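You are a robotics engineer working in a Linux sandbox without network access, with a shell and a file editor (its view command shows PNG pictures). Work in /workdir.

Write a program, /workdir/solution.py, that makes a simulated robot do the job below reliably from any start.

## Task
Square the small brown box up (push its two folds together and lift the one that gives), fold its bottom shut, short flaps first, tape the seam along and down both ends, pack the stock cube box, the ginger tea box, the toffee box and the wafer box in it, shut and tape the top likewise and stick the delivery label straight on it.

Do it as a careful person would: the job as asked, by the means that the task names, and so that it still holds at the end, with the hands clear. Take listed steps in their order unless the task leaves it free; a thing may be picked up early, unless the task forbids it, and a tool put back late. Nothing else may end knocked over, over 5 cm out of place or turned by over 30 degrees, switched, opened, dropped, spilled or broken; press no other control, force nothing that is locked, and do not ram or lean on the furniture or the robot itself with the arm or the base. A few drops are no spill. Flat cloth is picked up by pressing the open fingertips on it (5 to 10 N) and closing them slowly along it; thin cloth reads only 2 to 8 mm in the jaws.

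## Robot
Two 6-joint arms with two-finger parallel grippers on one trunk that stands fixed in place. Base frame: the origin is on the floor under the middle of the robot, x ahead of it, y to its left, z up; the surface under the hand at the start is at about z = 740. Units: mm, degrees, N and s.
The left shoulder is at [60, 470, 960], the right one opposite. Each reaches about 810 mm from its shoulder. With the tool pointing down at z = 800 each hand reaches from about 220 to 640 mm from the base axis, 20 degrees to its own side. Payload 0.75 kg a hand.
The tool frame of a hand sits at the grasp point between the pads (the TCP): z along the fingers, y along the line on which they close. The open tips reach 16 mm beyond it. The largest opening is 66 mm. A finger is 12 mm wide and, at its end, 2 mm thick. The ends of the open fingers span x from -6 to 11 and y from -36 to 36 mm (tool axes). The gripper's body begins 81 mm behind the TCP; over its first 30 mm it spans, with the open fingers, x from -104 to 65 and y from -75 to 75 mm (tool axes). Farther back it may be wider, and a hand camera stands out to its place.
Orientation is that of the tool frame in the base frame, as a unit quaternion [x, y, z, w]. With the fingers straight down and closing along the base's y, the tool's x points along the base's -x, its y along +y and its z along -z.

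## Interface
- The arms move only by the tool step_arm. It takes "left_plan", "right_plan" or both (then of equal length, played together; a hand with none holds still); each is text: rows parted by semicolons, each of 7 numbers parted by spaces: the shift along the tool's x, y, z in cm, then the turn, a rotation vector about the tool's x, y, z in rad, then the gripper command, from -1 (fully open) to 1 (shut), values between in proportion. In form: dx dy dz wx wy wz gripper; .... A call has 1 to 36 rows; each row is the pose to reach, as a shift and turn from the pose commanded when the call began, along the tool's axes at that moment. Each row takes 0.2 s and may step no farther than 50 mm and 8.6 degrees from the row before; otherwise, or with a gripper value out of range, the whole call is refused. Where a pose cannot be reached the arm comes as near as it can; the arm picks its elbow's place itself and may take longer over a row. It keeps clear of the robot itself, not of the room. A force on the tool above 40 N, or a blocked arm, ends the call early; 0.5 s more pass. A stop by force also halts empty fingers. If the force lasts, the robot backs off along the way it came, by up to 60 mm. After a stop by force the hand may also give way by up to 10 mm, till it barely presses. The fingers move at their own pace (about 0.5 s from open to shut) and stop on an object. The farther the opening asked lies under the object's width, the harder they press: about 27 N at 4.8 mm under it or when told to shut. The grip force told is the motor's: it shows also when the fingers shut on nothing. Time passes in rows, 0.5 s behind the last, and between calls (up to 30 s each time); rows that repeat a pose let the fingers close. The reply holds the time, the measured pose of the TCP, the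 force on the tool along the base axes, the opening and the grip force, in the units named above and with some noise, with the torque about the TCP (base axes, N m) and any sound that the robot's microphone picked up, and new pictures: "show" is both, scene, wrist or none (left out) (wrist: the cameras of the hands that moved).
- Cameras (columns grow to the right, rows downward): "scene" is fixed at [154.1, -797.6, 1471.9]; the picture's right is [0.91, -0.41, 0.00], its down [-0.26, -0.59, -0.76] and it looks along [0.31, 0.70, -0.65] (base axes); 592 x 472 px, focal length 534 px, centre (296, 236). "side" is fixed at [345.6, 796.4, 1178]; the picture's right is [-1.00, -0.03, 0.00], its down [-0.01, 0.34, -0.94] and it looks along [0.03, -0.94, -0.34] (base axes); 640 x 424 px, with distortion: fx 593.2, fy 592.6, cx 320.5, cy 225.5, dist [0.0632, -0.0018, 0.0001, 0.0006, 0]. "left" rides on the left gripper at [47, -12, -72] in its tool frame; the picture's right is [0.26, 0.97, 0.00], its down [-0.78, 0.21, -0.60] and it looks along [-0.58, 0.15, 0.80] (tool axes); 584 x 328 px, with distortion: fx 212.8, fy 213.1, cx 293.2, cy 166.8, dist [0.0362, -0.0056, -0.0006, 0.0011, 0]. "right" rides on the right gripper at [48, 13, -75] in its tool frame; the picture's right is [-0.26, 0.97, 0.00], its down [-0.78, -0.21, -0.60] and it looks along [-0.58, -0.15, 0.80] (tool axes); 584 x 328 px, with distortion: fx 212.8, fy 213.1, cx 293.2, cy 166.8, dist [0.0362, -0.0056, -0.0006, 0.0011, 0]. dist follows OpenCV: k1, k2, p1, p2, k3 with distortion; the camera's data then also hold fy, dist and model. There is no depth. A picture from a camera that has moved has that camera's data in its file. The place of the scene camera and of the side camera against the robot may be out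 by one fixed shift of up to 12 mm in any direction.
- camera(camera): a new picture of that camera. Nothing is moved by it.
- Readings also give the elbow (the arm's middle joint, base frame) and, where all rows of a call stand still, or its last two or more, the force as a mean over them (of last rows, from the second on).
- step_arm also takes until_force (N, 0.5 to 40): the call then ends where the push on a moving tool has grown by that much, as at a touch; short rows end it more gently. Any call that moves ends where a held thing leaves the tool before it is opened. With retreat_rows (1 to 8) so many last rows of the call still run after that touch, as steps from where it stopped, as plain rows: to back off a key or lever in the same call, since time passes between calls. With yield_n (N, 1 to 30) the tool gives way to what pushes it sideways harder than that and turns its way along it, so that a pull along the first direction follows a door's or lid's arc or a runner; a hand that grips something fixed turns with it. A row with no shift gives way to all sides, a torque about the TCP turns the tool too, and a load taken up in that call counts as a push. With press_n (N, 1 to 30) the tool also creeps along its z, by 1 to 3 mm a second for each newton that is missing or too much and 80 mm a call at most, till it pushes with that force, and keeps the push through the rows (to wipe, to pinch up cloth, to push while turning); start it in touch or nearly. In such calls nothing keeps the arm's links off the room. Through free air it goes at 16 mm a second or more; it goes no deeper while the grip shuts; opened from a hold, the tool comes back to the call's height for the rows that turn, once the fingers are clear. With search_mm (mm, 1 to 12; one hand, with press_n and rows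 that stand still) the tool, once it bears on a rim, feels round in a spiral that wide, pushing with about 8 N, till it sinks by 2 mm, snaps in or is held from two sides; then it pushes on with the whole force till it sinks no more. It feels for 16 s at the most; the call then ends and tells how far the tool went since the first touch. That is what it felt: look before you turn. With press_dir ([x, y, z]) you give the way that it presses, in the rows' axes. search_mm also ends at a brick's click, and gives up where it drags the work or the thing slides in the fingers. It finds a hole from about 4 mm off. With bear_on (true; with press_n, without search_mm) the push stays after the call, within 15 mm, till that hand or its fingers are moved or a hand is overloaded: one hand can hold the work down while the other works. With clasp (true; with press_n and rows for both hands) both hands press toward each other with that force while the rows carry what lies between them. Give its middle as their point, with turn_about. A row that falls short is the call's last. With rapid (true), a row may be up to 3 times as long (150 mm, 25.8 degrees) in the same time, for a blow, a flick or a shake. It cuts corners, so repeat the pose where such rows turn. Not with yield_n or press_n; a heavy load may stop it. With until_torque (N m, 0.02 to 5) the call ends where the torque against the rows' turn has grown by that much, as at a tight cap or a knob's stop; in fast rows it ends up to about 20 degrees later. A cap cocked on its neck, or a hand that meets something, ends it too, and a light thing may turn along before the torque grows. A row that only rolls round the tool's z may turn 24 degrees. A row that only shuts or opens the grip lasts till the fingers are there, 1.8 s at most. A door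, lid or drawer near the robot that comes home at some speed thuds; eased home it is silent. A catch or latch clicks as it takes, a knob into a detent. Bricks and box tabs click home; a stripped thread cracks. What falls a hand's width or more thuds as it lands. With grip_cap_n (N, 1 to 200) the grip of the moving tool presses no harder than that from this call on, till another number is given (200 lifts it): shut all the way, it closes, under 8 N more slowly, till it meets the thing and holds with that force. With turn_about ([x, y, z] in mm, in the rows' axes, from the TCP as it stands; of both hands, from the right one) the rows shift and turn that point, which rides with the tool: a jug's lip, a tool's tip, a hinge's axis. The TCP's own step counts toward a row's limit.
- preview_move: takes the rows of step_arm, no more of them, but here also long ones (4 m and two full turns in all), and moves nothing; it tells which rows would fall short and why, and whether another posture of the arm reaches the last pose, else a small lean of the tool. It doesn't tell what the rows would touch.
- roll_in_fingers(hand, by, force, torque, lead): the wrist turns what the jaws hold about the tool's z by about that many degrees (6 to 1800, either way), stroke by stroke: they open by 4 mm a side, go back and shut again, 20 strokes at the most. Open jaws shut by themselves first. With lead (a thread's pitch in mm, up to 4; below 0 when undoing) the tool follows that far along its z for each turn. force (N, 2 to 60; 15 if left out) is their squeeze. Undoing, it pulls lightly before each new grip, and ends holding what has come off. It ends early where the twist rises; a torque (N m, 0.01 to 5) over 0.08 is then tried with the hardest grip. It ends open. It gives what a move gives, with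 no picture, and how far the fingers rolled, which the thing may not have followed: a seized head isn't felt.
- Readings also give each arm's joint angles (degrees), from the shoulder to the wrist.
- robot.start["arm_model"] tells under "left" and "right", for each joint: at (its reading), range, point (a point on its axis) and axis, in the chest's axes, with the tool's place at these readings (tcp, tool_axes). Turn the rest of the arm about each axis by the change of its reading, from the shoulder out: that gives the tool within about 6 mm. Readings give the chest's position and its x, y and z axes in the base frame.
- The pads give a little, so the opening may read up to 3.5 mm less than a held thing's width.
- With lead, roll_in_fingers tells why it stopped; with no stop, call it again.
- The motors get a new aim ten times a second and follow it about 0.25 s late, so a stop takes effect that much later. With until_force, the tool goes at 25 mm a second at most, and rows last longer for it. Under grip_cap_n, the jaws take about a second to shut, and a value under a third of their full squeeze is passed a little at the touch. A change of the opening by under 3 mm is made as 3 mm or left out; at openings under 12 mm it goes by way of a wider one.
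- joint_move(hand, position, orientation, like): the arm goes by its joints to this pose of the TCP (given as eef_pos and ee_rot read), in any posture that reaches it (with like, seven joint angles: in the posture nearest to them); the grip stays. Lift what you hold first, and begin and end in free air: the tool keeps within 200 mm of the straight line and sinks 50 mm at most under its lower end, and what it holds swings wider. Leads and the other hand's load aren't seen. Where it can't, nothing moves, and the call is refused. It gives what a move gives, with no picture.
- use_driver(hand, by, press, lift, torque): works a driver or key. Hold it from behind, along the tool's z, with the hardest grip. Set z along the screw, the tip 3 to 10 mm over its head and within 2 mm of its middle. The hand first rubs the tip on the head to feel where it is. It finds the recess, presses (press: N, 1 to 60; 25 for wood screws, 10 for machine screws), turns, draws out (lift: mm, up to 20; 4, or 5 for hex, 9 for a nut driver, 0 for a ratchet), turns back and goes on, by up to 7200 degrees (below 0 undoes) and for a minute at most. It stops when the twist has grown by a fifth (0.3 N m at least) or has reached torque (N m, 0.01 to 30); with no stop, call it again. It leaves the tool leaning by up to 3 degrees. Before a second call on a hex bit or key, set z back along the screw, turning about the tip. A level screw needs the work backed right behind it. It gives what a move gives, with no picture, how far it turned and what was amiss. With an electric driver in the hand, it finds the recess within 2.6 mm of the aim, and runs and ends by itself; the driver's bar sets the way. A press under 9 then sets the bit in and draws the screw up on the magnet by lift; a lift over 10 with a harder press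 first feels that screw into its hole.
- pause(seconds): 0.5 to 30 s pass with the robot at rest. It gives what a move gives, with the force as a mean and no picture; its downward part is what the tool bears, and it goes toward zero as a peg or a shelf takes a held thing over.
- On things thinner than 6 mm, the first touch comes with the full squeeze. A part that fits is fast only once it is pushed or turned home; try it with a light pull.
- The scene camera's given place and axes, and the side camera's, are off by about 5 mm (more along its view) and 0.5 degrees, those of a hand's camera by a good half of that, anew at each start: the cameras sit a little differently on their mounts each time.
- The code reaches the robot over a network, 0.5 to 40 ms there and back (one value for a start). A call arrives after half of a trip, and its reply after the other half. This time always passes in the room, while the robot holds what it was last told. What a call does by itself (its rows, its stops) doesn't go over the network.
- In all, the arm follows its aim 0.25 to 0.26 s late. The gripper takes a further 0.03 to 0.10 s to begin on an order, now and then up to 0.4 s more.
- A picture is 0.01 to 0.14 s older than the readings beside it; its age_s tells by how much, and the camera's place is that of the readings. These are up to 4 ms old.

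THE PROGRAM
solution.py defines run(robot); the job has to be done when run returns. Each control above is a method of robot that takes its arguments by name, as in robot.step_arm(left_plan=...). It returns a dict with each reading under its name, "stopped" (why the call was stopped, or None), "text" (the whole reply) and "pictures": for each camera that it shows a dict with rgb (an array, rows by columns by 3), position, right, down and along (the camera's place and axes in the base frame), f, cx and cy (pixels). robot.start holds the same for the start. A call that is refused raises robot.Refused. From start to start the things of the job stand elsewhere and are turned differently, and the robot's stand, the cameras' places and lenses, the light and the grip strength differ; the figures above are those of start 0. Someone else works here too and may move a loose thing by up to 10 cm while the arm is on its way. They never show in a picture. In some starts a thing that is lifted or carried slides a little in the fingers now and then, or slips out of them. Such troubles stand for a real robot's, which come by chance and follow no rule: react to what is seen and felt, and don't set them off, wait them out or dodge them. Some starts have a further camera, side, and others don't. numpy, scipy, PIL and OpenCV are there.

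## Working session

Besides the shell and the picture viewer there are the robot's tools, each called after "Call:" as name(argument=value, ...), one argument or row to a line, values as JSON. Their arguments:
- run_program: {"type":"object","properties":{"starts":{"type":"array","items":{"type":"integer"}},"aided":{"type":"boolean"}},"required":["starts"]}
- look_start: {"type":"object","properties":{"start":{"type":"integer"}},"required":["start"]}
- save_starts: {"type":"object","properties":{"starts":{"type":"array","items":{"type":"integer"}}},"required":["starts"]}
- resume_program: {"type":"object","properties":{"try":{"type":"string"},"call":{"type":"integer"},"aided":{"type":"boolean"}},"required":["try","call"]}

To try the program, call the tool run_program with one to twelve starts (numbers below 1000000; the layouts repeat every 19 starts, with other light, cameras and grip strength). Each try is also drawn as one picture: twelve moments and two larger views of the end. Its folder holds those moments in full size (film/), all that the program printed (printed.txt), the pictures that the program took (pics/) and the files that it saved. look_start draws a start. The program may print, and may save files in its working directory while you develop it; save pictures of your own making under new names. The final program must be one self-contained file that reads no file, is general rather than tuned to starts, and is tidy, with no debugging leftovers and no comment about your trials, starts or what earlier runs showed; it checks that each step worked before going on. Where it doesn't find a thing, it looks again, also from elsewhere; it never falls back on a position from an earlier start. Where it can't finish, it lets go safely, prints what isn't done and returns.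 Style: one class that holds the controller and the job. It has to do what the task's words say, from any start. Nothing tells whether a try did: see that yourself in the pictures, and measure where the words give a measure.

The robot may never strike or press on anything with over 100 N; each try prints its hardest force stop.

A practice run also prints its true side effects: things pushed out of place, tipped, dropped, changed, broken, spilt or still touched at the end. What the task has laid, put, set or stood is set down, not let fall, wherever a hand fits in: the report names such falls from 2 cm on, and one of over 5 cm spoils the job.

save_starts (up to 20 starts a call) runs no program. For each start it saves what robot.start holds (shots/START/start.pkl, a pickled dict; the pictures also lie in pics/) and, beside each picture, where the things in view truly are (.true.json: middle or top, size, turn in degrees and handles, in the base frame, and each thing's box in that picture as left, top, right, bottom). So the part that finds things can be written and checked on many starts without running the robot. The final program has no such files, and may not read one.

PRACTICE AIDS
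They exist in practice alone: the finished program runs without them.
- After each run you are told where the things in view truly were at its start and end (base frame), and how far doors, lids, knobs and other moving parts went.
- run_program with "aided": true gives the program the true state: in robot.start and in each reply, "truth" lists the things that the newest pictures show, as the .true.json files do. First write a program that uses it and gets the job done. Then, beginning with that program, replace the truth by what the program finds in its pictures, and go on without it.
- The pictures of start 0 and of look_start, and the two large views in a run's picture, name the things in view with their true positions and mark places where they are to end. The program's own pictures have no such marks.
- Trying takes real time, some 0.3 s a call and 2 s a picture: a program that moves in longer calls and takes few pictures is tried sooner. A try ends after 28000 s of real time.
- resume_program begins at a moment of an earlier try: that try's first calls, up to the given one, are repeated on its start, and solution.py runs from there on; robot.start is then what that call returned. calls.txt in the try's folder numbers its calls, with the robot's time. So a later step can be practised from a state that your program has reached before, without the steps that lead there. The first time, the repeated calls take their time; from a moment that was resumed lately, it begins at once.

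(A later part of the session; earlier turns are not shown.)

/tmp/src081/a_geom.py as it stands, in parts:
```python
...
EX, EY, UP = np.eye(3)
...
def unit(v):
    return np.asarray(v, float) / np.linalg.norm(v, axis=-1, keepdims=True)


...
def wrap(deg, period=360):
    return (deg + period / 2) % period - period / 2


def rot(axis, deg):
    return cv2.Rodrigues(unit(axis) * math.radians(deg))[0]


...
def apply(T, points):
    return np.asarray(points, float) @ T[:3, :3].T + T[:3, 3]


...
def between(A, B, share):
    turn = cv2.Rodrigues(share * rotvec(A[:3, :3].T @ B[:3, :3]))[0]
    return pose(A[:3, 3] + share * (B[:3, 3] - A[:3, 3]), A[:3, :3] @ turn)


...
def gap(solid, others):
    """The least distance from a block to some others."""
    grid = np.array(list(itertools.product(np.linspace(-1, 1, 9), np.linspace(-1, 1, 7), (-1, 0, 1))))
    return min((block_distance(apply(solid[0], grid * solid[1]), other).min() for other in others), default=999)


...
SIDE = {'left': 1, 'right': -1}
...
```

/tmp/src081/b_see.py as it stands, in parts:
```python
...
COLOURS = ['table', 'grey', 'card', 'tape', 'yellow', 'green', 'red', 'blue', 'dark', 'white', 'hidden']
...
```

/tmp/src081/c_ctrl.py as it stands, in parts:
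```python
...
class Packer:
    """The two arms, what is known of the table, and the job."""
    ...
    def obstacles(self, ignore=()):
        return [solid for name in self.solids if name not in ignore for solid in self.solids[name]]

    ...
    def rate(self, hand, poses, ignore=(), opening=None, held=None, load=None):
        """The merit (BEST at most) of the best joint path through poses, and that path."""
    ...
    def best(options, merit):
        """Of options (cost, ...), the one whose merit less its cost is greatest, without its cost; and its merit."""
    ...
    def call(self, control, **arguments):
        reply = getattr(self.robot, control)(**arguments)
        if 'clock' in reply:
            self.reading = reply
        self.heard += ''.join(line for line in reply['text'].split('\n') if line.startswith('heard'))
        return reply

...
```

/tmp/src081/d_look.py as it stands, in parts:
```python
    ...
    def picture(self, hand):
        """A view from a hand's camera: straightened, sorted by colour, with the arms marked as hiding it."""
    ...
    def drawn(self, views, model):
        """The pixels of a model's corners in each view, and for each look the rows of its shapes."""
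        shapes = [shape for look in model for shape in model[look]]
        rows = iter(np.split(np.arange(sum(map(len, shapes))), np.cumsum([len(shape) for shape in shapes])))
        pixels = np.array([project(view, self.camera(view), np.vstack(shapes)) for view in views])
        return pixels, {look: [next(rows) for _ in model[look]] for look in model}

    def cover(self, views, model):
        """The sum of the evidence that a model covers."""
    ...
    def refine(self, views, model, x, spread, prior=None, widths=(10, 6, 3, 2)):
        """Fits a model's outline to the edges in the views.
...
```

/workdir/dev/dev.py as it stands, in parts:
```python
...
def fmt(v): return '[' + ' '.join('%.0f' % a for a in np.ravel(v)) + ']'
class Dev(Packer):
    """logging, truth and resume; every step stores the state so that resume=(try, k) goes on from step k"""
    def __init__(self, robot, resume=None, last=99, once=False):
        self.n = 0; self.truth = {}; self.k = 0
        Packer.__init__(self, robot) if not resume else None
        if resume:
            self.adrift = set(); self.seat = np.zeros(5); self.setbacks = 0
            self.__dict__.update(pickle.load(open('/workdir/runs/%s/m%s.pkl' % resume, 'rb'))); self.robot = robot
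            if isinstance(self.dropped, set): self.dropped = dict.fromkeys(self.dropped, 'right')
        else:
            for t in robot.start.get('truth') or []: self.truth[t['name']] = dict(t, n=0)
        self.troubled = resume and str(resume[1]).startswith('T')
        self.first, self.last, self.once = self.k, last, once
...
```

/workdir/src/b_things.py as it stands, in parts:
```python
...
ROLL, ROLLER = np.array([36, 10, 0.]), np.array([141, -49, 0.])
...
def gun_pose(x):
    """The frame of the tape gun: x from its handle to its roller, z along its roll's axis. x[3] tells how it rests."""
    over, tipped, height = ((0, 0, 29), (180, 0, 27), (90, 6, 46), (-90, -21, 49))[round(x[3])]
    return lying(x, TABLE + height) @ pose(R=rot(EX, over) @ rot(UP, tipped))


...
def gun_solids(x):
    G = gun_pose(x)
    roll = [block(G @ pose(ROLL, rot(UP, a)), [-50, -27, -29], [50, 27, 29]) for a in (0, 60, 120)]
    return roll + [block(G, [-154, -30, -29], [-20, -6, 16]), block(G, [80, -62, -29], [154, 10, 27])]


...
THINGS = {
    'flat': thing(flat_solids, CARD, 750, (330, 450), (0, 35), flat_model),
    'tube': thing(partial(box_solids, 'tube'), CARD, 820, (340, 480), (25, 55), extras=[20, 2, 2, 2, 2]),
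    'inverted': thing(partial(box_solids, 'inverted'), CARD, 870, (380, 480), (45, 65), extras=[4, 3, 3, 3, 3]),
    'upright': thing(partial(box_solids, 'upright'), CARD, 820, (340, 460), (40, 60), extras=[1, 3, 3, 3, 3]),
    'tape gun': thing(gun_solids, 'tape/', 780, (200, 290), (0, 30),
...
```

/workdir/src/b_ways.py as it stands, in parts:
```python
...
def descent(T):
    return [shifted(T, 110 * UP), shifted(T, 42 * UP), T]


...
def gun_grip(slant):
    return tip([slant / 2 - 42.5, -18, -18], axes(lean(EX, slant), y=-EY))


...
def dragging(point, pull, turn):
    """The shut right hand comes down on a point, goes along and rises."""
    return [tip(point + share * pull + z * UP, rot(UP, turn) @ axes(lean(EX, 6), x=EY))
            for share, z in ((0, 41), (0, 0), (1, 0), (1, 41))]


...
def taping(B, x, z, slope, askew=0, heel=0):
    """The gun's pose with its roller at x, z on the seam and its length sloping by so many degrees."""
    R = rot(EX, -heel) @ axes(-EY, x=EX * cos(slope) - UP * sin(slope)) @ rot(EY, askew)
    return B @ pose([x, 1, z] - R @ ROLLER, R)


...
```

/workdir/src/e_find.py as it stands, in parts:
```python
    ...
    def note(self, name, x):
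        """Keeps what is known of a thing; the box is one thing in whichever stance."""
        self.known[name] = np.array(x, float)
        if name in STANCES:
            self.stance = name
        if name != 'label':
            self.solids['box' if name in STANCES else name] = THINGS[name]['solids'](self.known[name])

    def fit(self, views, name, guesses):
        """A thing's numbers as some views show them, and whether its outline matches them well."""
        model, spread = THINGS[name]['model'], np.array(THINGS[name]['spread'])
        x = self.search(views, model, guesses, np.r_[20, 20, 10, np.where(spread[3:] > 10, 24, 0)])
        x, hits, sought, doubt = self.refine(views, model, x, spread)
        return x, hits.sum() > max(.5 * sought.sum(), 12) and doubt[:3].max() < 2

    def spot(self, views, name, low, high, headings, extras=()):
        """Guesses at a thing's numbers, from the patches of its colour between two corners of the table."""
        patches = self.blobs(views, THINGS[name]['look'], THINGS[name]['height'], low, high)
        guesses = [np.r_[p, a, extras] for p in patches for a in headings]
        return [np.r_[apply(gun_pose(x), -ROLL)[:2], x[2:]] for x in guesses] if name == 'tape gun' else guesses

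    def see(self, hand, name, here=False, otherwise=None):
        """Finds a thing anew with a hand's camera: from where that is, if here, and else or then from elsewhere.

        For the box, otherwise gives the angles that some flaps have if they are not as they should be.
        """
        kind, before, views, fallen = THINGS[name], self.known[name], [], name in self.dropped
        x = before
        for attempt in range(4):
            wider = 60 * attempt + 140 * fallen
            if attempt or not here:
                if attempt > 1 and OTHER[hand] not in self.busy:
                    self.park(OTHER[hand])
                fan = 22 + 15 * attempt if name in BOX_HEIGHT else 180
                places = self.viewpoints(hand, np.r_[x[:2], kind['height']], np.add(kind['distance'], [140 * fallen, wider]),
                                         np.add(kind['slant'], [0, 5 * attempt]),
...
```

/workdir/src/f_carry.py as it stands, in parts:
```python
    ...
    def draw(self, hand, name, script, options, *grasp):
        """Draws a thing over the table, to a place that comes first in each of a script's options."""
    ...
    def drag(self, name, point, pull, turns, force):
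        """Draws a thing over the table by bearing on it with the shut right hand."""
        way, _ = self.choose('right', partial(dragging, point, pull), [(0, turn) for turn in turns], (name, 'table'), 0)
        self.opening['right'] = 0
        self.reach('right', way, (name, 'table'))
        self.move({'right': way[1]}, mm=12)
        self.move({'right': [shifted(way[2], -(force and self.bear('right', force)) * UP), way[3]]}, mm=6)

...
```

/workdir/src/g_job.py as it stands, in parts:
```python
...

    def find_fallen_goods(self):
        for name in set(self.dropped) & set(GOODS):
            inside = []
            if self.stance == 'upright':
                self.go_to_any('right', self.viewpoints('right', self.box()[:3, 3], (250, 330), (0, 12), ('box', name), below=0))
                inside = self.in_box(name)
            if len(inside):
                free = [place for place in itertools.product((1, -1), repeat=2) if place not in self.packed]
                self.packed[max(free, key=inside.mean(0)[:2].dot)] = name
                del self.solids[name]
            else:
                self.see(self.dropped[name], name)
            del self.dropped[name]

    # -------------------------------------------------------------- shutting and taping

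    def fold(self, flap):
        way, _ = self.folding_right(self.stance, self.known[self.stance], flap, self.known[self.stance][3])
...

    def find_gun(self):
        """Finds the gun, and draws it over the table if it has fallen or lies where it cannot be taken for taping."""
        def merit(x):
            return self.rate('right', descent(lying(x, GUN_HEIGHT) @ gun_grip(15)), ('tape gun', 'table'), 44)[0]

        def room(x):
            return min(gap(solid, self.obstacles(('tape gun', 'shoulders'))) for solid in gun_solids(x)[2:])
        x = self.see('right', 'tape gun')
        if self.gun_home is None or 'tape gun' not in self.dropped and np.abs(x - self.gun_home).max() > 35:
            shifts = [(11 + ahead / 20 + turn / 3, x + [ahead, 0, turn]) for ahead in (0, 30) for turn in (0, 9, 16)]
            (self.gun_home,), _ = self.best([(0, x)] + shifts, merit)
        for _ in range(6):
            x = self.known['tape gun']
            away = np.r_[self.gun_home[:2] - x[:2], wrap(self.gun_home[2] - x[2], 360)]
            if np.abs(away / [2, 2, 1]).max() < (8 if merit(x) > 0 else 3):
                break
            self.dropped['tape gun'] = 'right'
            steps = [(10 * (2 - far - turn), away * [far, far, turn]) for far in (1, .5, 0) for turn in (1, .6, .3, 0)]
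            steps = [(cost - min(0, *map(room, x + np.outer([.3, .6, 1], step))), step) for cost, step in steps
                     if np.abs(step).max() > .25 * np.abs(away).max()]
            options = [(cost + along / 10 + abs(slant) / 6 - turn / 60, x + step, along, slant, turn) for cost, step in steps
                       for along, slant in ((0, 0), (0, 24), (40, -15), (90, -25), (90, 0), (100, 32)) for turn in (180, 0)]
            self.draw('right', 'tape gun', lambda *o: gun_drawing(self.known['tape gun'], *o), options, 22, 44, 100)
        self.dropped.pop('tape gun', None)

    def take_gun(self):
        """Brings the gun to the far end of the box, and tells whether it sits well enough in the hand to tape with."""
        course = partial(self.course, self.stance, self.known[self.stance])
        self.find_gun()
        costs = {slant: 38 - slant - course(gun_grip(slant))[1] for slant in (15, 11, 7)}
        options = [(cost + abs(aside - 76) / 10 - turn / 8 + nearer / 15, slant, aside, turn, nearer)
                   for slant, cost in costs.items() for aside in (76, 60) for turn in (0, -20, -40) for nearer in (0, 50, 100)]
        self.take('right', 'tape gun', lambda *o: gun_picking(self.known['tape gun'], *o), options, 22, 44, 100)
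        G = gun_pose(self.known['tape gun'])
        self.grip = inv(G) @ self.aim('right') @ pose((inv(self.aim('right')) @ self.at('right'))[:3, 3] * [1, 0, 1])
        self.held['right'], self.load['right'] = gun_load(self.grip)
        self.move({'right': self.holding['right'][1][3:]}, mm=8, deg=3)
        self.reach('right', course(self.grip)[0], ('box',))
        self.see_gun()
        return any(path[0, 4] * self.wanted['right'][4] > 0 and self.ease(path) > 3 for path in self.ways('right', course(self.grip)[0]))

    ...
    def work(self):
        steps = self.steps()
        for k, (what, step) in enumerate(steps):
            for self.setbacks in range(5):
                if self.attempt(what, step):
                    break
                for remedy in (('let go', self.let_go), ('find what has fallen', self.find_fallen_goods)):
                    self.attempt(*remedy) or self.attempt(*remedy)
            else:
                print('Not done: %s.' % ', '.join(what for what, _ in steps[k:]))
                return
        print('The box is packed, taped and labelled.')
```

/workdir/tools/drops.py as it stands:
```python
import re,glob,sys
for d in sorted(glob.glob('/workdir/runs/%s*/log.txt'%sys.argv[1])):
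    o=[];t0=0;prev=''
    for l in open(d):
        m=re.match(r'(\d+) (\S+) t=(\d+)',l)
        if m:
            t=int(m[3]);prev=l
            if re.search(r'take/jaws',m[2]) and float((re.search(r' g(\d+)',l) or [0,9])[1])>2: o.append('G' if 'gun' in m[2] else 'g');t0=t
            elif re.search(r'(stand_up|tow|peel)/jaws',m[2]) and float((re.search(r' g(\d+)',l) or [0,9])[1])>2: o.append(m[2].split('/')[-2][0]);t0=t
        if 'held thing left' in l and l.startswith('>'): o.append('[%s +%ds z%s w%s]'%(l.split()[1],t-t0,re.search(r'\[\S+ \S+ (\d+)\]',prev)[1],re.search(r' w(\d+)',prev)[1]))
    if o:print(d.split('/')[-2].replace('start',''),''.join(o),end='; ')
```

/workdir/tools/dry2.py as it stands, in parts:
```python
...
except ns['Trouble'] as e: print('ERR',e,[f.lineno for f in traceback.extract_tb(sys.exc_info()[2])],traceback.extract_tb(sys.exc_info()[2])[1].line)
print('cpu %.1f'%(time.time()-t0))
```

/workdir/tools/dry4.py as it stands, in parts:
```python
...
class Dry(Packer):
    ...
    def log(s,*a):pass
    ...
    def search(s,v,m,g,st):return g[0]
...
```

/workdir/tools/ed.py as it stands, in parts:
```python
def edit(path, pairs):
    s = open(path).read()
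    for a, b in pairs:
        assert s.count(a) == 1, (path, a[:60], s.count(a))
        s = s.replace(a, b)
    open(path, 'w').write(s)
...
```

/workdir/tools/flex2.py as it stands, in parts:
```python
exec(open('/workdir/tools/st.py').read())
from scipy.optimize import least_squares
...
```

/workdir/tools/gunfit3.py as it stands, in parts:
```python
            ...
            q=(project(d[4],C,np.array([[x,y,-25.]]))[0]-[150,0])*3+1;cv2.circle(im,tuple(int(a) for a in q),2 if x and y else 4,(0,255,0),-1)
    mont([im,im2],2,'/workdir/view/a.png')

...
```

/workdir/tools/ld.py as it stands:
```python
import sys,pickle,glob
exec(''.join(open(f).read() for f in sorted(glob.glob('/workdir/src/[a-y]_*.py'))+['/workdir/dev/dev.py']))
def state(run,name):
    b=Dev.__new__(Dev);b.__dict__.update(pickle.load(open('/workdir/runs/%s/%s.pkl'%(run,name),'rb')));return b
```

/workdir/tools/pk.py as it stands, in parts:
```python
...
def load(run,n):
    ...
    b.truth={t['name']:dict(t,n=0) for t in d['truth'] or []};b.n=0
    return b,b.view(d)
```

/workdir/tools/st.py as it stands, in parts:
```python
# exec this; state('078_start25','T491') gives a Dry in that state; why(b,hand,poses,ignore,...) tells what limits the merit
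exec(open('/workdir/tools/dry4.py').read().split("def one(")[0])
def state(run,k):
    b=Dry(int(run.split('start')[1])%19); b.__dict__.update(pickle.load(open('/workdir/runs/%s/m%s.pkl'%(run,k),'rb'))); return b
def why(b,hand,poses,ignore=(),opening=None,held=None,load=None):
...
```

```bash
cd /workdir && cat > tools/gdrops.py <<'EOF'
import re,glob,sys
for d in sorted(glob.glob('/workdir/runs/0[5-9]*/log.txt')):
    L=open(d).read().split('\n')
    for i,l in enumerate(L):
        if l.startswith('TROUBLE') and 'held thing left' in l and ('gun' in l or 'roll' in l or 'tape:' in l):
            before=[x for x in L[max(0,i-6):i] if re.match(r'\d+ \S+ t=',x)]
            g=[re.search(r'red t \[.*?\] y\S+ t\d+',x)[0] for x in L[max(0,i-4):i+25] if re.search(r'red t \[',x)]
            w=[x for x in before if 'anchor' not in x][-1:]
            print(d.split('/')[-2],l.split()[1],[x.split()[1][-40:]+' '+re.search(r'R \[.*?\]',x)[0] for x in w if re.search(r'R \[.*?\]',x)],g[-1:] )
EOF
python3 tools/gdrops.py; cat tools/dry4.py | head -80
```

```text
065_start7 166 ['seal/tape/put_back/put/reach/travel:988 R [572 -322 1091]'] ['red t [547 -231 897] y112 t102']
067_start7 135 ['seal/tape/take_gun/move:1685 R [421 -564 852]'] ['red t [415 -447 769] y20 t0']
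078_start29 144 ['seal/tape/put_back/put/reach/travel:1006 R [544 -685 1124]'] []
081_start60 138 ['seal/tape/put_back/put/reach/travel:1010 R [450 -529 970]'] ['red t [404 -290 769] y-120 t0']
081_start65 459 ['seal/tape/put_back/put/move:1323 R [412 -602 826]'] ['red t [489 -499 769] y-36 t0']
081_start68 195 ['seal/tape/put_back/put/reach/travel:1010 R [422 -590 925]'] ['red t [447 -252 767] y30 t176']
# dry4.py starts...: the whole job, kinematic only
import sys,os
os.environ['OMP_NUM_THREADS']=os.environ['OPENBLAS_NUM_THREADS']='1'
exec(open('/workdir/tools/ld.py').read())
LAY=pickle.load(open('/workdir/tools/layouts.pkl','rb'))
class Dry(Packer):
    def __init__(s,st):
        class R:
            class Refused(Exception):pass
            start=pickle.load(open('/workdir/shots/%d/start.pkl'%st,'rb'))
        Packer.__init__(s,R);s.st=st;s.out=[];s.n=0;s.pics=0
    def call(s,control,**a):
        r=dict(s.reading);r['text']='clock';r['stopped']=None;n=0;s.n+=1;s.heard='rip snap'
        for h in SIDE:
            r[h+'_joint angles']=np.insert(np.degrees(s.wanted[h]),2,0)
            if h+'_plan' in a:
                f=sys._getframe(4);r[h+'_width']=s.opening[h] or (f.f_locals['width'] if f.f_code.co_name=='take' else r[h+'_width'] if h in s.holding else 2.4)
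                A=np.array([[0]*7]+[[float(v) for v in x.split()] for x in a[h+'_plan'].split(';')]);n=len(A)
                Rr=Rotation.from_rotvec(A[:,3:6]);d=np.linalg.norm(np.diff(A[:,:3],axis=0),axis=1).max()*10;t=np.degrees((Rr[:-1].inv()*Rr[1:]).magnitude()).max()
                if d>50 or t>8.6: s.out.append('STEP %s %.0f %.1f %s'%(h,d,t,f.f_code.co_name))
        r['clock']+=.2*n+.3;s.reading=r;return r
    def play(s,paths,**o):
        for h,p in paths.items():
            if not len(p):continue
            if len(paths)==1:
                g=s.arm_gap(h,np.array(p)).min()
                if g<float(os.environ.get('G',-9)):s.out.append('ARMS %s %.0f'%(s.caller(),g))
            ig=('box','table','arm',sys._getframe(2).f_locals.get('name'),sys._getframe(3).f_locals.get('name'));c=s.clearance(h,np.array(p),ig,max(s.opening[h],s.reading[h+'_width']*(h in s.holding))).min()
            if c<0 and not s.caller().startswith('peel'):s.out.append('HIT %s %s %.0f'%(s.caller(),min((n for n in s.solids if n not in ig),key=lambda n:s.clearance(h,np.array(p),[m for m in s.solids if m!=n]+['table','arm']).min())[:6],c))
        return Packer.play(s,paths,**o)
    def caller(s):
        f=sys._getframe(2)
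        while f.f_code.co_name in('move','together','both','reach','travel','jaws','settle'):f=f.f_back
        return '%s:%d'%(f.f_code.co_name,f.f_lineno)
    def survey(s):
        for n,x in LAY[s.st].items(): s.note(n,x)
        s.table={9:(250,490),0:(245,435),16:(300,335),18:(245,400),2:(215,395),6:(222,390),13:(210,340),15:(210,400)}.get(s.st,(210,440))
    def picture(s,h):
        s.pics+=1;return dict(hand=h,joints=s.joints(h))
    def spot(s,v,name,*a,**k):return [s.known[name]]
    def fit(s,views,name,guesses):return s.known[name],True
    def taped(s,end,looks=3):
        try:Packer.taped(s,end)
        except KeyError:return sys._getframe(1).f_code.co_name!='turn_over'
    def sliding(s,*a):
        if len(a)==3 and sys._getframe(3).f_code.co_name!='fold_short_flaps':s.out.append('slide-'+sys._getframe(3).f_code.co_name)
        return Packer.sliding(s,*a)
    def log(s,*a):pass
    def in_box(s,n):return np.ones((9,3))
    def search(s,v,m,g,st):return g[0]
    def cover(s,*a):return 0
    def unmoved(s,*a):s.pics+=1;return True
    def see_gun(s,**k):s.pics+=1
    def reach(s,hand,poses,ignore=(),*a):
        m,p=s.rate(hand,poses,ignore,*a)
        if m<float(os.environ.get('M',5)):s.out.append('%s %s m%.0f'%(s.caller(),hand[0],m)+('(e%.0f c%.0f)'%(s.ease(p),s.clearance(hand,p,(*ignore,'arm'),*a).min()) if p is not None else ''))
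        Packer.reach(s,hand,poses,ignore,*a)
    def shift_goods(s,name,*a):
        ok=Packer.shift_goods(s,name,*a);sys._getframe(1).f_code.co_name!='next_goods' and s.out.append('%s->%s'%(name[:3],ok and fmt(s.known[name][:2])));return ok
    def take(s,h,name,*a):
        o=Packer.take(s,h,name,*a)
        if np.ndim(o[0]) or (o[:2]!=[15,76] if name=='tape gun' else o[1] or abs(o[0])>24):s.out.append('%s %s%s'%(h[0],name[:3],fmt(np.hstack(o))))
        return o
    def choose_places(s):
        p=Packer.choose_places(s)
        if np.abs(s.bench-BENCH).max():s.out.append('bench '+fmt(s.bench))
        if np.abs(s.filling-FILLING).max():s.out.append('fill '+fmt(s.filling))
    def choose_drag(s):
        a,p=Packer.choose_drag(s)
        if p.any():s.after=dragged(s.known['flat'],a,p);s.out.append('drag %d %s->%s'%(a,fmt(p[:2]),fmt(s.after)))
        return a,p
    def see(s,h,name,*a,**k):
        if name=='flat' and hasattr(s,'after'):s.note('flat',s.after)
        return Packer.see(s,h,name,*a,**k)
    def pressing(s,*a):return 40 if sys._getframe(1).f_code.co_name=='shut' else 22
    def bear(s,h,f):s.move({h:shifted(s.aim(h),-10*UP)});return 10
    def travel(s,h,g):
        t=s.reading['clock'];c=time.process_time();Packer.travel(s,h,g)
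        if s.load[h][:3].any() and os.environ.get('T'):s.out.append('gun %.0fs cpu%.1f'%(s.reading['clock']-t,time.process_time()-c))
if os.path.exists('/workdir/tools/dry_more.py'):exec(open('/workdir/tools/dry_more.py').read())
```

```bash
cd /workdir && ./lg 081_start68 186 203 'fit' | cut -c1-220; echo; ./lg 081_start60 130 146 'fit' | cut -c1-220; python3 tools/drops.py 081
```

```text
186 seal/tape/cut/<genexpr>/roll:1887 R [182 -11 1035] e[-4 3 -2] F[-4 6 -4] w22.1 phi 61 t92 roller [-141 -2 -2] fk [-121 0 1] box [-5 0 0]
187 seal/tape/cut/<genexpr>/roll:1887 R [183 -13 1036] e[-7 3 -1] F[-5 7 -3] w22.2 phi 60 t92 roller [-138 -5 0] fk [-117 1 4] box [-5 0 0]
> 187 heard: snap
188 tape/roll:1887 R [157 9 1074] e[1 1 -7] F[0 0 -7] w22.2 phi 60 t91 roller [-172 -5 38] fk [-152 -1 42] box [-5 0 0]
189 seal/tape:1935 L [447 -3 1007] e[1 0 -6] F[0 0 -2]
190 reach/travel:1010 R [458 -257 1181] e[1 3 -4] F[3 4 -3] w21.8 red t [459 -261 1141] y64 t101
191 reach/travel:1010 R [566 -427 1171] e[0 2 -3] F[-5 1 -5] w21.8 red t [548 -383 1178] y101 t77
192 reach/travel:1010 R [475 -592 968] e[0 0 -1] F[1 0 -4] w21.8 red t [504 -581 1001] y1 t66
193 reach/travel:1010 R [422 -590 925] e[63 0 38] F[1 -1 2]
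> 193 heard: thud
> 193 stopped in row 5 (right hand): the held thing left the tool
194 travel/anchor:988 L [447 -3 1014] e[1 0 1] F[6 -4 0]
195 travel/anchor:988 R [422 -590 925] e[0 0 0] F[1 -1 -1]
TROUBLE 195 shut and tape its bottom RuntimeError('a move was stopped in row 5 (right hand): the held thing left the tool
MARK T196 call 196
197 let_go/jaws:2063 R [422 -590 925] e[0 0 0] F[1 0 -2] g0
198 go_to_any/travel:997 L [300 451 1092] e[0 1 2] F[3 -1 2] red t [451 -255 767] y31 t176
199 go_to_any/travel:997 R [300 -450 1090] e[0 0 0] F[4 2 2] red t [449 -252 768] y31 t174
200 go_to_any/travel:997 R [175 -278 1126] e[-1 0 0] F[1 1 -3]
SAW inverted [346 -118 -35 0 90 91 89 91] error [6 -3 -1]
202 go_to_any/travel:997 R [480 -274 950] e[0 0 2] F[-5 -2 -1] red t [447 -252 767] y30 t176
TAPED 1 True

130 reach/travel:1010 R [471 -293 1166] e[1 0 -4] F[-4 -1 -5] w21.7 red t [481 -288 1124] y99 t97
131 reach/travel:1010 R [593 -278 1009] e[-1 -1 -5] F[-5 0 -3] w21.7 red t [580 -258 973] y139 t93
133 reach/travel:1010 R [488 -328 1177] e[0 3 -7] F[3 2 -4] w21.7 red t [506 -329 1138] y73 t105
134 reach/travel:1010 R [490 -309 1118] e[0 0 -3] F[-4 1 -5] w21.7 red t [478 -275 1098] y111 t76
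135 reach/travel:1010 R [478 -440 1125] e[-1 1 -2] F[-4 2 -4] w21.7 red t [492 -439 1166] y-15 t94
136 reach/travel:1010 R [450 -529 970] e[48 59 83] F[0 0 -1]
> 136 heard: thud
> 136 stopped in row 11 (right hand): the held thing left the tool
137 travel/anchor:988 L [329 -97 933] e[6 -6 38] F[1 0 18]
138 travel/anchor:988 R [451 -529 970] e[0 0 0] F[0 0 -2]
TROUBLE 138 shut and tape its bottom RuntimeError('a move was stopped in row 11 (right hand): the held thing left the tool
MARK T139 call 139
140 let_go:2069 L [323 -58 1003] e[0 0 0] F[3 -4 -1] bbf 52 fbf 52 ftf 2 lbf 87 rbf 87 small [377 -52 866] y145 t90
141 let_go/jaws:2063 R [451 -529 970] e[0 0 0] F[0 0 0] g0
142 go_to_any/travel:997 L [301 450 1090] e[1 0 0] F[4 2 2] red t [404 -290 769] y-120 t0
143 go_to_any/travel:997 R [299 -450 1091] e[-1 0 1] F[3 0 3]
144 go_to_any/travel:997 R [169 -261 1082] e[-1 0 2] F[1 2 2]
146 go_to_any/travel:997 R [139 -266 1144] e[0 0 1] F[0 -1 -4]
081_58 sGgggggggtGp; 081_59 gggsGgggggggtGp; 081_60 sG[136 +67s z970 w0]; 081_62 gsGggggggggGp; 081_64 stttttGgggggggGp; 081_65 ggsGgggggggtG[457 +129s z826 w0]p; 081_67 sGgggggggtGp; 081_68 gsGG[193 +124s z925 w0]; 081_70 ggsGggggggtGp; 081_73 ggsGggggggggtGp; 081_74 ggsGgggggggtGp; 081_75 gsGggggggtGp; 
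```

```bash
cd /workdir && cat tools/ed.py && cat > /tmp/e1.py <<'EOF'
exec(open('/workdir/tools/ed.py').read())
between('/workdir/src/g_job.py', '    def find_gun(self):', '    def take_gun(self):', '''    def find_gun(self):
        """Finds the gun, and brings it to its place if it has fallen or lies where it cannot be taken for taping."""
        def merit(x):
            return self.rate('right', descent(gun_pose(x) @ gun_grip(15)), ('tape gun', 'table'), 44)[0]
        x = self.see('right', 'tape gun')
        if self.gun_home is None or 'tape gun' not in self.dropped and np.abs(x - self.gun_home).max() > 35:
            shifts = [(11 + ahead / 20 + turn / 3, x + [ahead, 0, turn, 0]) for ahead in (0, 30) for turn in (0, 9, 16)]
            (self.gun_home,), _ = self.best([(0, x)] + shifts, merit)
        for _ in range(6):
            x = self.known['tape gun']
            away = wrap(self.gun_home - x, np.array([9999, 9999, 360, 9]))
            if np.abs(away / [2, 2, 1, .1]).max() < (8 if merit(x) > 0 else 3):
                break
            self.dropped['tape gun'] = 'right'
            self.fetch_gun(x, away) or self.rake_gun(x, away)
        self.dropped.pop('tape gun', None)

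    def fetch_gun(self, x, away):
        """Draws the gun to its place, or lifts it there if it has to be turned round or over, and tells whether it could."""
        def way(script, *option):
            return script(self.known['tape gun'], *option)
        drawing = [(along / 10 + abs(slant) / 6 - turn / 60, x + away, along, slant, turn) for turn in (180, 0)
                   for along, slant in ((0, 0), (0, 24), (40, -15), (90, -25), (90, 0), (100, 32))]
        hanging = [(abs(along - 70) / 5 + abs(slant) / 5 + abs(around) / 90, x + away, along, slant, turn, around)
                   for along in (70, 90, 45) for slant in (0, 20, -20) for turn in (0, 180) for around in (0, 360, -360)]
        means = [(gun_drawing, drawing, 100)] * (x[3] < .5 and abs(away[2]) < 50 and self.gun_room(x, away) > -5)
        for script, options, force in means + [(gun_hanging, hanging, 15)] * (round(x[3]) < 2):
            if self.best(options, lambda *o: self.rate('right', way(script, *o), ('tape gun', 'table'), 44)[0])[1] > -12:
                self.draw('right', 'tape gun', partial(way, script), options, 22, 44, force)
                return True
        return False

    def gun_room(self, x, step):
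        return min(gap(solid, self.obstacles(('tape gun', 'shoulders')))
                   for share in (.3, .6, 1) for solid in gun_solids(x + share * step)[2:])

    def rake_gun(self, x, away):
        """Drags the gun by its roll to where it can be gripped. If it stands on edge, this tips it over."""
        top = apply(gun_pose(x), ROLL) + 25 * UP
        if x[3] > 1.5:
            across = gun_pose(x)[:3, 2]
            self.drag('tape gun', top + 45 * across, -90 * across, range(-180, 180, 30), 0)
        else:
            def merit(pull):
                return max(self.rate('right', dragging(top + 22 * unit(pull), pull, turn), ('tape gun', 'table'), 0)[0]
                           for turn in range(-180, 180, 30)) + min(self.gun_room(x, np.r_[pull, 0]), 0)
            pulls = [rot(UP, toward) @ EX * 110 for toward in range(0, 360, 30)]
            (pull,), _ = self.best([(math.dist(x[:2] + pull[:2], self.gun_home[:2] + [60, 60]) / 8, pull) for pull in pulls], merit)
            self.drag('tape gun', top + 22 * unit(pull), pull, range(-180, 180, 30), 11)
        self.see('right', 'tape gun')

    def take_gun(self):''')
edit('/workdir/src/e_find.py', [("[], name in self.dropped\n", "[], name in self.dropped and not here\n")])
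edit('/workdir/dev/dev.py', [("            if isinstance(self.dropped, set)", "            pad(self)\n            if isinstance(self.dropped, set)"),
  ("class Dev(Packer):", "def pad(b):\n    if 'tape gun' in b.known: b.known['tape gun'] = np.r_[b.known['tape gun'], 0][:4]\n    if b.gun_home is not None: b.gun_home = np.r_[b.gun_home, 0][:4]\nclass Dev(Packer):")])
edit('/workdir/tools/st.py', [("'rb'))); return b", "'rb'))); pad(b); return b")])
edit('/workdir/tools/dry4.py', [("s.note(n,x)\n", "s.note(n,np.r_[x,0] if n=='tape gun' else x)\n")])
edit('/workdir/src/g_job.py', [("""            del self.dropped[name]

""", """            del self.dropped[name]
        if self.dropped:
            self.find_gun()

"""), ("def find_fallen_goods(self):", "def find_fallen(self):"), ("self.find_fallen_goods)", "self.find_fallen)")])
EOF
python3 /tmp/e1.py; grep -n "def take_gun" -A3 src/g_job.py; grep -n "def wrap" -A3 src/a_geom.py; cat tools/ld.py; sed -n 80,120p tools/dry4.py; cat src/d_look.py
```

```text
def edit(path, pairs):
    s = open(path).read()
    for a, b in pairs:
        assert s.count(a) == 1, (path, a[:60], s.count(a))
        s = s.replace(a, b)
    open(path, 'w').write(s)
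def between(path, first, last, new):
    s = open(path).read(); i = s.index(first); j = s.index(last, i) if last else len(s)
    open(path, 'w').write(s[:i] + new + s[j:])
458:    def take_gun(self):    def take_gun(self):
459-        """Brings the gun to the far end of the box, and tells whether it sits well enough in the hand to tape with."""
460-        course = partial(self.course, self.stance, self.known[self.stance])
461-        self.find_gun()
38:def wrap(deg, period=360):
39-    return (deg + period / 2) % period - period / 2
40-
41-
import sys,pickle,glob
exec(''.join(open(f).read() for f in sorted(glob.glob('/workdir/src/[a-y]_*.py'))+['/workdir/dev/dev.py']))
def state(run,name):
    b=Dev.__new__(Dev);b.__dict__.update(pickle.load(open('/workdir/runs/%s/%s.pkl'%(run,name),'rb')));return b
if os.path.exists('/workdir/tools/dry_more.py'):exec(open('/workdir/tools/dry_more.py').read())
def one(st):
    b=Dry(st);t0=time.process_time()
    for k,(what,step) in enumerate(b.steps()):
        try: step()
        except RuntimeError as e:
            b.out.append('ERR %s: %s %s'%(what,e,['%s:%d'%(f.name,f.lineno) for f in traceback.extract_tb(sys.exc_info()[2])][1:4]));break
    if list(b.packed.values())!=list(GOODS):b.out.append('order '+''.join(n[0] for n in b.packed.values()))
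    return '%d t%d n%d p%d cpu%d | '%(st,b.reading['clock'],b.n,b.pics,time.process_time()-t0)+'; '.join(dict.fromkeys(b.out))
if __name__=='__main__':
    import multiprocessing as mp
    with mp.Pool(os.cpu_count()) as P:
        for r in P.imap(one,[int(a) for a in sys.argv[1:]] or range(19)):print(r,flush=True)

    # -------------------------------------------------------------- looking

    def viewpoints(self, hand, target, distance, slant, ignore=(), headings=(0, 360), below=-17, count=300):
        """Postures from which the hand's camera has a free sight of a point, so many degrees below its axis."""
        found, chance, solids = [], self.random.uniform, self.obstacles(ignore)
        theirs, sizes = self.balls(OTHER[hand], self.wanted[OTHER[hand]])
        for _ in range(count):
            along = lean(rot(UP, chance(*headings)) @ EX, chance(*slant))
            eye = target - chance(*distance) * along
            camera = pose(eye, rot(along, chance(0, 360)) @ axes(along, x=EX) @ rot(EX, below))
            postures = [q for q in self.postures(hand, camera @ inv(self.mount[hand])) if self.ease(q[None]) > 10 and abs(q[4]) > .35]
            sight = np.linspace(eye, target - 70 * along, 12)
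            if postures and (np.linalg.norm(sight[:, None] - theirs, axis=2) - sizes).min() > 30 \
                    and all(block_distance(sight, solid).min() > 15 for solid in solids):
                found += postures
        found = np.reshape(found, (-1, 6))
        return found[(self.clearance(hand, found, opening=OPEN) > 35) & (found[:, 2] < 2.5)] if len(found) else found

    def picture(self, hand):
        """A view from a hand's camera: straightened, sorted by colour, with the arms marked as hiding it."""
        shot = self.call('camera', camera=hand)['pictures'][hand]
        view = dict(hand=hand, joints=self.joints(hand), focus=np.array([shot['f'], shot.get('fy', shot['f'])]),
                    centre=np.array([shot['cx'], shot['cy']]) - .5)
        lens = np.vstack([np.column_stack([np.diag(view['focus']), view['centre']]), UP])
        rgb = cv2.undistort(shot['rgb'], lens, np.array(shot.get('dist', [0] * 5), float)).astype(np.float32)
        colours = view['colours'] = classify(rgb, self.cast.setdefault(hand, colour_cast(rgb)))
        fingers = np.vstack([(FINGER + [0, self.reading[hand + '_width'] / 2, 0]) * [1, s, 1] for s in (1, -1)])
        fingers = outline(view, project(view, self.mount[hand], fingers), np.arange(len(fingers)).reshape(2, -1))[0]
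        other, (height, width) = OTHER[hand], colours.shape
        centres, radii = self.balls(other, self.joints(other), held=np.zeros((0, 4)))
        centres = apply(inv(self.camera(view)), centres[0])
        sight = rays(view, np.stack(np.meshgrid(np.arange(1.5, width, 4), np.arange(1.5, height, 4)), -1))
        beside = np.sqrt(np.abs((centres ** 2).sum(1) - np.maximum(sight @ centres.T, 0) ** 2)) - radii
        beside = cv2.resize(beside.min(-1), (width, height))
        plain = grown(~grown(~np.isin(colours, [COLOURS.index('grey'), COLOURS.index('dark')]) & (fingers == 0), 2), 3)
        vivid = np.isin(colours, [COLOURS.index(name) for name in ('yellow', 'green', 'red', 'blue')])
        hidden = ~vivid & ((fingers > 0) | (beside < -2)) | plain & (grown(fingers, 20) | (beside < 30))
        colours[hidden | grown(rgb.max(-1) == 0, 2)] = COLOURS.index('hidden')
        return dict(view, logs=np.log(cv2.GaussianBlur(rgb, (0, 0), 1) + 12), layers=[*cv2.split(chroma(rgb, .4)), rgb[..., 1] / 500])

    def camera(self, view):
        return self.tool(view['hand'], view['joints']) @ self.mount[view['hand']]

    def shows(self, view, points, colours):
        """For each of some points, whether a view has one of these colours there."""
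        pixels = project(view, self.camera(view), points).T[::-1]
        found = map_coordinates(view['colours'], pixels, order=0, cval=COLOURS.index('hidden'))
        return np.isin(found, [COLOURS.index(colour) for colour in colours.split()])

    def drawn(self, views, model):
        """The pixels of a model's corners in each view, and for each look the rows of its shapes."""
        shapes = [shape for look in model for shape in model[look]]
        rows = iter(np.split(np.arange(sum(map(len, shapes))), np.cumsum([len(shape) for shape in shapes])))
        pixels = np.array([project(view, self.camera(view), np.vstack(shapes)) for view in views])
        return pixels, {look: [next(rows) for _ in model[look]] for look in model}

    def cover(self, views, model):
        """The sum of the evidence that a model covers."""
        pixels, groups = self.drawn(views, model)
        total = 0
        for (view, seen), look in itertools.product(zip(views, pixels), groups):
            mask = outline(view, seen, groups[look])[0]
            total += cv2.mean(evidence(view, look), mask)[0] * cv2.countNonZero(mask)
        return total

    def search(self, views, model, guesses, steps):
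        """The parameters, climbed to from the best of some guesses, with which a model covers most evidence.

        Those from the fifth on are the angles of flaps, which may hardly show: they change only for a clear gain.
        """
        def worth(x):
            return self.cover(views, model(x)) - np.minimum(40 * np.abs(x - guesses[0])[4:], 350).sum()
        results = []
        for score, x in sorted(((worth(x), x) for x in guesses), key=lambda r: -r[0])[:3]:
            for scale in (1, .5, .25, .12):
                before = None
                while before != score:
                    before = score
                    for step in np.vstack([np.diag(steps), -np.diag(steps)]) * scale:
                        trial = worth(x + step) if step.any() else score
                        if trial > score + 2:
                            score, x = trial, x + step
            results.append((score, np.array(x, float)))
        return max(results, key=lambda r: r[0])[1]

    def refine(self, views, model, x, spread, prior=None, widths=(10, 6, 3, 2)):
        """Fits a model's outline to the edges in the views.

        Gives its numbers, for each view how many edge points it hit and sought, and how unsure each number is.
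        """
        prior = x if prior is None else prior
        for width in widths:
            pixels, groups = self.drawn(views, model(x))
            slopes = np.stack([self.drawn(views, model(x + d))[0] - pixels for d in .01 * np.eye(len(x))], -1) / .01
            found = [(k, *edges(view, look, pixels[k], groups[look], width))
                     for k, view in enumerate(views) for look in groups]
            misses = np.concatenate([A @ pixels[k].ravel() - b for k, A, b, _ in found])
            J = np.vstack([A @ slopes[k].reshape(-1, len(x)) for k, A, _, _ in found])
            step, stiff = np.zeros(len(x)), (max(width / 3, 1) / np.array(spread, float)) ** 2
            for scale in (1, .5, .3, .25, .25):
                weighted = J.T / (1 + ((misses + J @ step) / (scale * width)) ** 2)
                step = -np.linalg.solve(weighted @ J + np.diag(stiff), weighted @ misses + stiff * (x - prior))
            x = x + step
        owners = np.concatenate([[k] * len(b) for k, _, b, _ in found]).astype(int)
        hits = np.bincount(owners, np.abs(misses + J @ step) < 1.5, len(views))
        sought = np.bincount([k for k, *_ in found], [sought for *_, sought in found])
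        return x, hits, sought, np.sqrt(np.diag(np.linalg.inv(weighted @ J + np.diag(stiff))))

    def blobs(self, views, look, height, low, high):
        """Where patches of a look lie at some height, within these bounds of x and y."""
        found = []
        for view in views:
            camera = self.camera(view)
            _, _, stats, middles = cv2.connectedComponentsWithStats(cv2.erode((evidence(view, look) > 0).astype(np.uint8), None))
            for sight in rays(view, middles[1:][stats[1:, 4] > 40]) @ camera[:3, :3].T:
                point = (camera[:3, 3] + sight * (height - camera[2, 3]) / min(sight[2], -.01))[:2]
                if (point > low).all() and (point < high).all():
                    found.append(point)
        return found
```

```bash
cd /workdir && sed -i 's/    def take_gun(self):    def take_gun(self):/    def take_gun(self):/' src/g_job.py && cat > tools/gsee.py <<'EOF'
# gsee.py run call...: finds the gun in these pictures, as if it had fallen
exec(open('/workdir/tools/ld.py').read())
def loadview(f):
    d=pickle.load(open(f,'rb'))
    class R: start=pickle.load(open('/workdir/shots/0/start.pkl','rb'))
    b=Packer(R); b.offset,b.base,b.mount,b.cast=d['offset'],d['base'],d['mount'],d['cast']
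    r=dict(b.reading)
    for h in SIDE: r[h+'_joint angles']=np.insert(np.degrees(d['q'][h]),2,0); r[h+'_width']=d['width'][h]
    r['pictures']={d['cam']:d['p']}; b.reading=r; b.call=lambda *a,**k:r
    return b,b.picture(d['cam']),d
if __name__=='__main__':
    ims=[]
    for f in sys.argv[1:]:
        b,v,d=loadview('/workdir/runs/%s.pk'%f); t0=time.process_time()
        g=[g for rest in range(4) for g in b.spot([v],'tape gun',(100,-900),(850,-100),np.arange(0,360,20),rest)]
        if not g: print(f,'no guess'); continue
        x,sure=b.fit([v],'tape gun',g); t=[t for t in d['truth'] if t['name']==GUN]
        m=THINGS['tape gun']['model']; r=b.refine([v],m,x,np.array(THINGS['tape gun']['spread']))
        print(f,len(g),fmt(x),sure,r[1],r[2],'cover',[int(b.cover([v],m(b.search([v],m,[a for a in g if a[3]==k],[20,20,10,0])))) for k in range(4)],'true',[(fmt(a['centre']),a['yaw'],a['tilt']) for a in t],'cpu %.1f'%(time.process_time()-t0))
        im=np.clip(np.exp(v['logs'])-12,0,255).astype(np.uint8); px,gr=b.drawn([v],m(x))
        for look in gr:
            for rows in gr[look]: cv2.polylines(im,[cv2.convexHull(px[0][rows].astype(np.int32))],True,(0,255,0),1)
        pal=np.random.default_rng(3).integers(0,255,(20,3)).astype(np.uint8)
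        for n,c in dict(red=(255,0,0),tape=(160,90,0),card=(220,180,120),grey=(128,128,128),dark=(30,30,30),table=(90,110,160),white=(255,255,255),hidden=(80,0,80)).items(): pal[COLOURS.index(n)]=c
        ims.append(np.hstack([im,pal[v['colours']]]))
    cv2.imwrite('/workdir/view/a.png',np.vstack(ims)[...,::-1])
EOF
ls runs/081_start68/*.pk | tail -12 | xargs -n1 basename | tr '\n' ' '; ls runs/081_start60/*.pk | tail -32 | xargs -n1 basename | tr '\n' ' '; grep -h "SAW tape gun" -B1 runs/081_start60/log.txt | tail -4 | cut -c1-200;  python3 tools/gsee.py 081_start68/201 081_start68/203 081_start60/145
```

```text
269.pk 270.pk 274.pk 276.pk 279.pk 282.pk 283.pk 287.pk 289.pk 292.pk 295.pk 296.pk 132.pk 139.pk 145.pk 147.pk 150.pk 152.pk 154.pk 162.pk 164.pk 166.pk 168.pk 169.pk 175.pk 177.pk 179.pk 181.pk 190.pk 192.pk 194.pk 195.pk 201.pk 203.pk 205.pk 207.pk 215.pk 221.pk 223.pk 225.pk 227.pk 235.pk 237.pk 238.pk SAW tape gun [410 -284 240] error [6 6 0]
--
fit 237 seal/tape/take_gun/find_gun/see/fit:1202 [ 410.7 -282.1 240.8] hits [98] of [111] doubt 0.2
SAW tape gun [411 -282 241] error [7 8 1]
081_start68/201 72 [437 -266 32 1] False [7.] [19.] cover [193, 1602, -114, -113] true [] cpu 0.7
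081_start68/203 216 [450 -254 29 1] False [13.] [19.] cover [0, 3865, -25, 3] true [('[447 -251 767]', 30.0, 176)] cpu 0.8
081_start60/145 no guess
```

View /workdir/view/a.png

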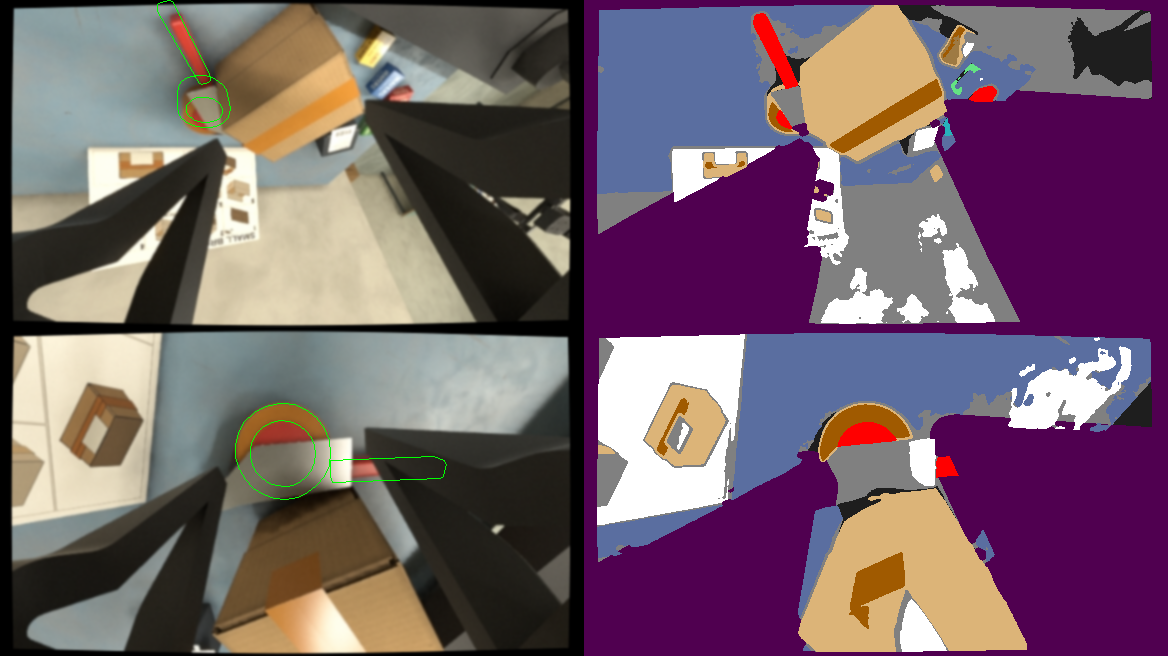

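```bash
cd /workdir && sed -n 1,200p src/b_see.py
```

```text
# ------------------------------------------------------------------ pictures

# Colours as log(R / G) and log(B / G). Dark and white are greys, told apart by their brightness.
COLOURS = ['table', 'grey', 'card', 'tape', 'yellow', 'green', 'red', 'blue', 'dark', 'white', 'hidden']
SWATCHES = np.array([(0, -.15, .08), (1, 0, -.04), (1, .02, -.12), (2, .18, -.32), (2, .26, -.45), (3, .38, -.8),
                     (3, .38, -.6), (4, .17, -1), (4, .1, -.62), (5, -.45, -.6), (5, -.25, -.32), (6, .9, -.2),
                     (6, .45, -.1), (7, -.38, .38)], np.float32)


def chroma(rgb, blur=.8):
    logs = np.log(cv2.GaussianBlur(rgb, (0, 0), blur) + 12)
    return logs[..., ::2] - logs[..., 1:2]


def colour_cast(rgb):
    """A camera's cast, told by the card in one of its pictures."""
    away = chroma(rgb).reshape(-1, 2) - SWATCHES[3, 1:]
    return .7 * np.median(np.vstack([away[np.linalg.norm(away, axis=1) < .14], np.zeros((300, 2), np.float32)]), 0)


def classify(rgb, cast):
    """The colour of each pixel, as its place in COLOURS."""
    hues = chroma(rgb) - cast
    distances = ((hues[:, :, None] - SWATCHES[:, 1:]) ** 2).sum(-1)
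    colours = SWATCHES[distances.argmin(-1), 0].astype(np.uint8)
    light = cv2.GaussianBlur(rgb[..., 1], (0, 0), .8)
    table = np.median(np.append(light[(colours == 0) & (light > 70)], [130] * 500))
    colours[(colours < 2) & (light < .5 * table)] = COLOURS.index('dark')
    colours[(colours < 2) & (np.abs(hues - SWATCHES[1, 1:]).sum(-1) < .18) & (light > min(1.3 * table, 220))] = COLOURS.index('white')
    return colours


def evidence(view, look):
    """For each pixel 1, 0 or -1: it has a colour named in look before the slash, after it, or another."""
    if look not in view:
        own, doubtful = (np.isin(view['colours'], [COLOURS.index(name) for name in names.split()])
                         for names in (look + ' hidden').split('/'))
        own = cv2.morphologyEx(own.astype(np.uint8), cv2.MORPH_CLOSE, np.ones((11 if look.startswith('white') else 5,) * 2))
        if look != CARD:
            cv2.fillPoly(own, cv2.findContours(own, cv2.RETR_EXTERNAL, cv2.CHAIN_APPROX_SIMPLE)[0], 1)
        view[look] = np.where(own, 1, doubtful - 1).astype(np.float32)
    return view[look]


def project(view, camera, points):
    seen = (points - camera[:3, 3]) @ camera[:3, :3]
    return seen[:, :2] / np.maximum(seen[:, 2:], 15) * view['focus'] + view['centre']


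def rays(view, pixels):
    """Directions of pixels in the camera's frame."""
    return unit(np.concatenate([(pixels - view['centre']) / view['focus'], np.ones_like(pixels[..., :1])], -1))


def outline(view, pixels, groups):
    """The mask that convex shapes cover, and the corners round each. A group lists a shape's rows of pixels."""
    mask = np.zeros(view['colours'].shape, np.uint8)
    hulls = [group[cv2.convexHull(pixels[group].astype(np.float32), returnPoints=False)[:, 0]] for group in groups]
    for hull in hulls:
        cv2.fillConvexPoly(mask, np.rint(pixels[hull] * 8).astype(np.int32), 1, shift=3)
    return mask, hulls


def edges(view, look, pixels, groups, width):
    """Seeks the picture's edges across a model's outline.

    Gives A and b such that A @ pixels.ravel() - b are the distances to them, and the number of places sought.
    """
    mask, hulls = outline(view, pixels, groups)
    first, second = np.concatenate(hulls), np.concatenate([np.roll(hull, -1) for hull in hulls])
    counts = (np.linalg.norm(pixels[second] - pixels[first], axis=1) / 5).astype(int)
    share = np.concatenate([(np.arange(n) + .75) / (n + .5) for n in counts])[:, None]
    first, second = np.repeat(first, counts), np.repeat(second, counts)
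    points = pixels[first] * (1 - share) + pixels[second] * share
    normals = unit(pixels[second] - pixels[first]) @ [[0, -1], [1, 0]]

    def across(image, steps, order=0):
        return map_coordinates(image, (points[:, None] + steps[..., None] * normals[:, None]).T[::-1], order=order).T

    steps = np.arange(-width - 4., width + 5)
    profile = across(evidence(view, look), steps)
    sought = ~across(mask, np.array([2., 4.])).any(1) & (np.abs(profile[:, width + 2:width + 7]).min(1) > 0)
    step = np.lib.stride_tricks.sliding_window_view(profile, 8, 1) @ [1, 1, 1, 1, -1, -1, -1, -1]
    worth = np.where(step >= 6, np.cumsum(profile, 1)[:, 3:-4] - .5 * np.abs(steps[3:-4]), -999)
    found = steps[3:-4][worth.argmax(1)] + .5
    shades = np.stack([across(layer, found[:, None] + np.arange(-4., 5), 1) for layer in view['layers']], -1)
    slope = np.maximum((np.diff(shades, axis=1) * (shades[:, -2:-1] - shades[:, 1:2])).sum(-1), 1e-3) ** 3
    found += slope @ np.arange(-3.5, 4) / slope.sum(1)
    good = ~across(mask, np.array([2., 4.])).any(1) & (step.max(1, initial=0) >= 6)
    A = np.zeros((len(points), *pixels.shape))
    A[np.arange(len(A)), first], A[np.arange(len(A)), second] = normals * (1 - share), normals * share
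    return A[good].reshape(-1, pixels.size), ((points * normals).sum(1) + found)[good], (sought | good).sum()


def grown(mask, pixels):
    return cv2.dilate(mask.astype(np.uint8), cv2.getStructuringElement(cv2.MORPH_ELLIPSE, (2 * pixels + 1,) * 2)) > 0
```

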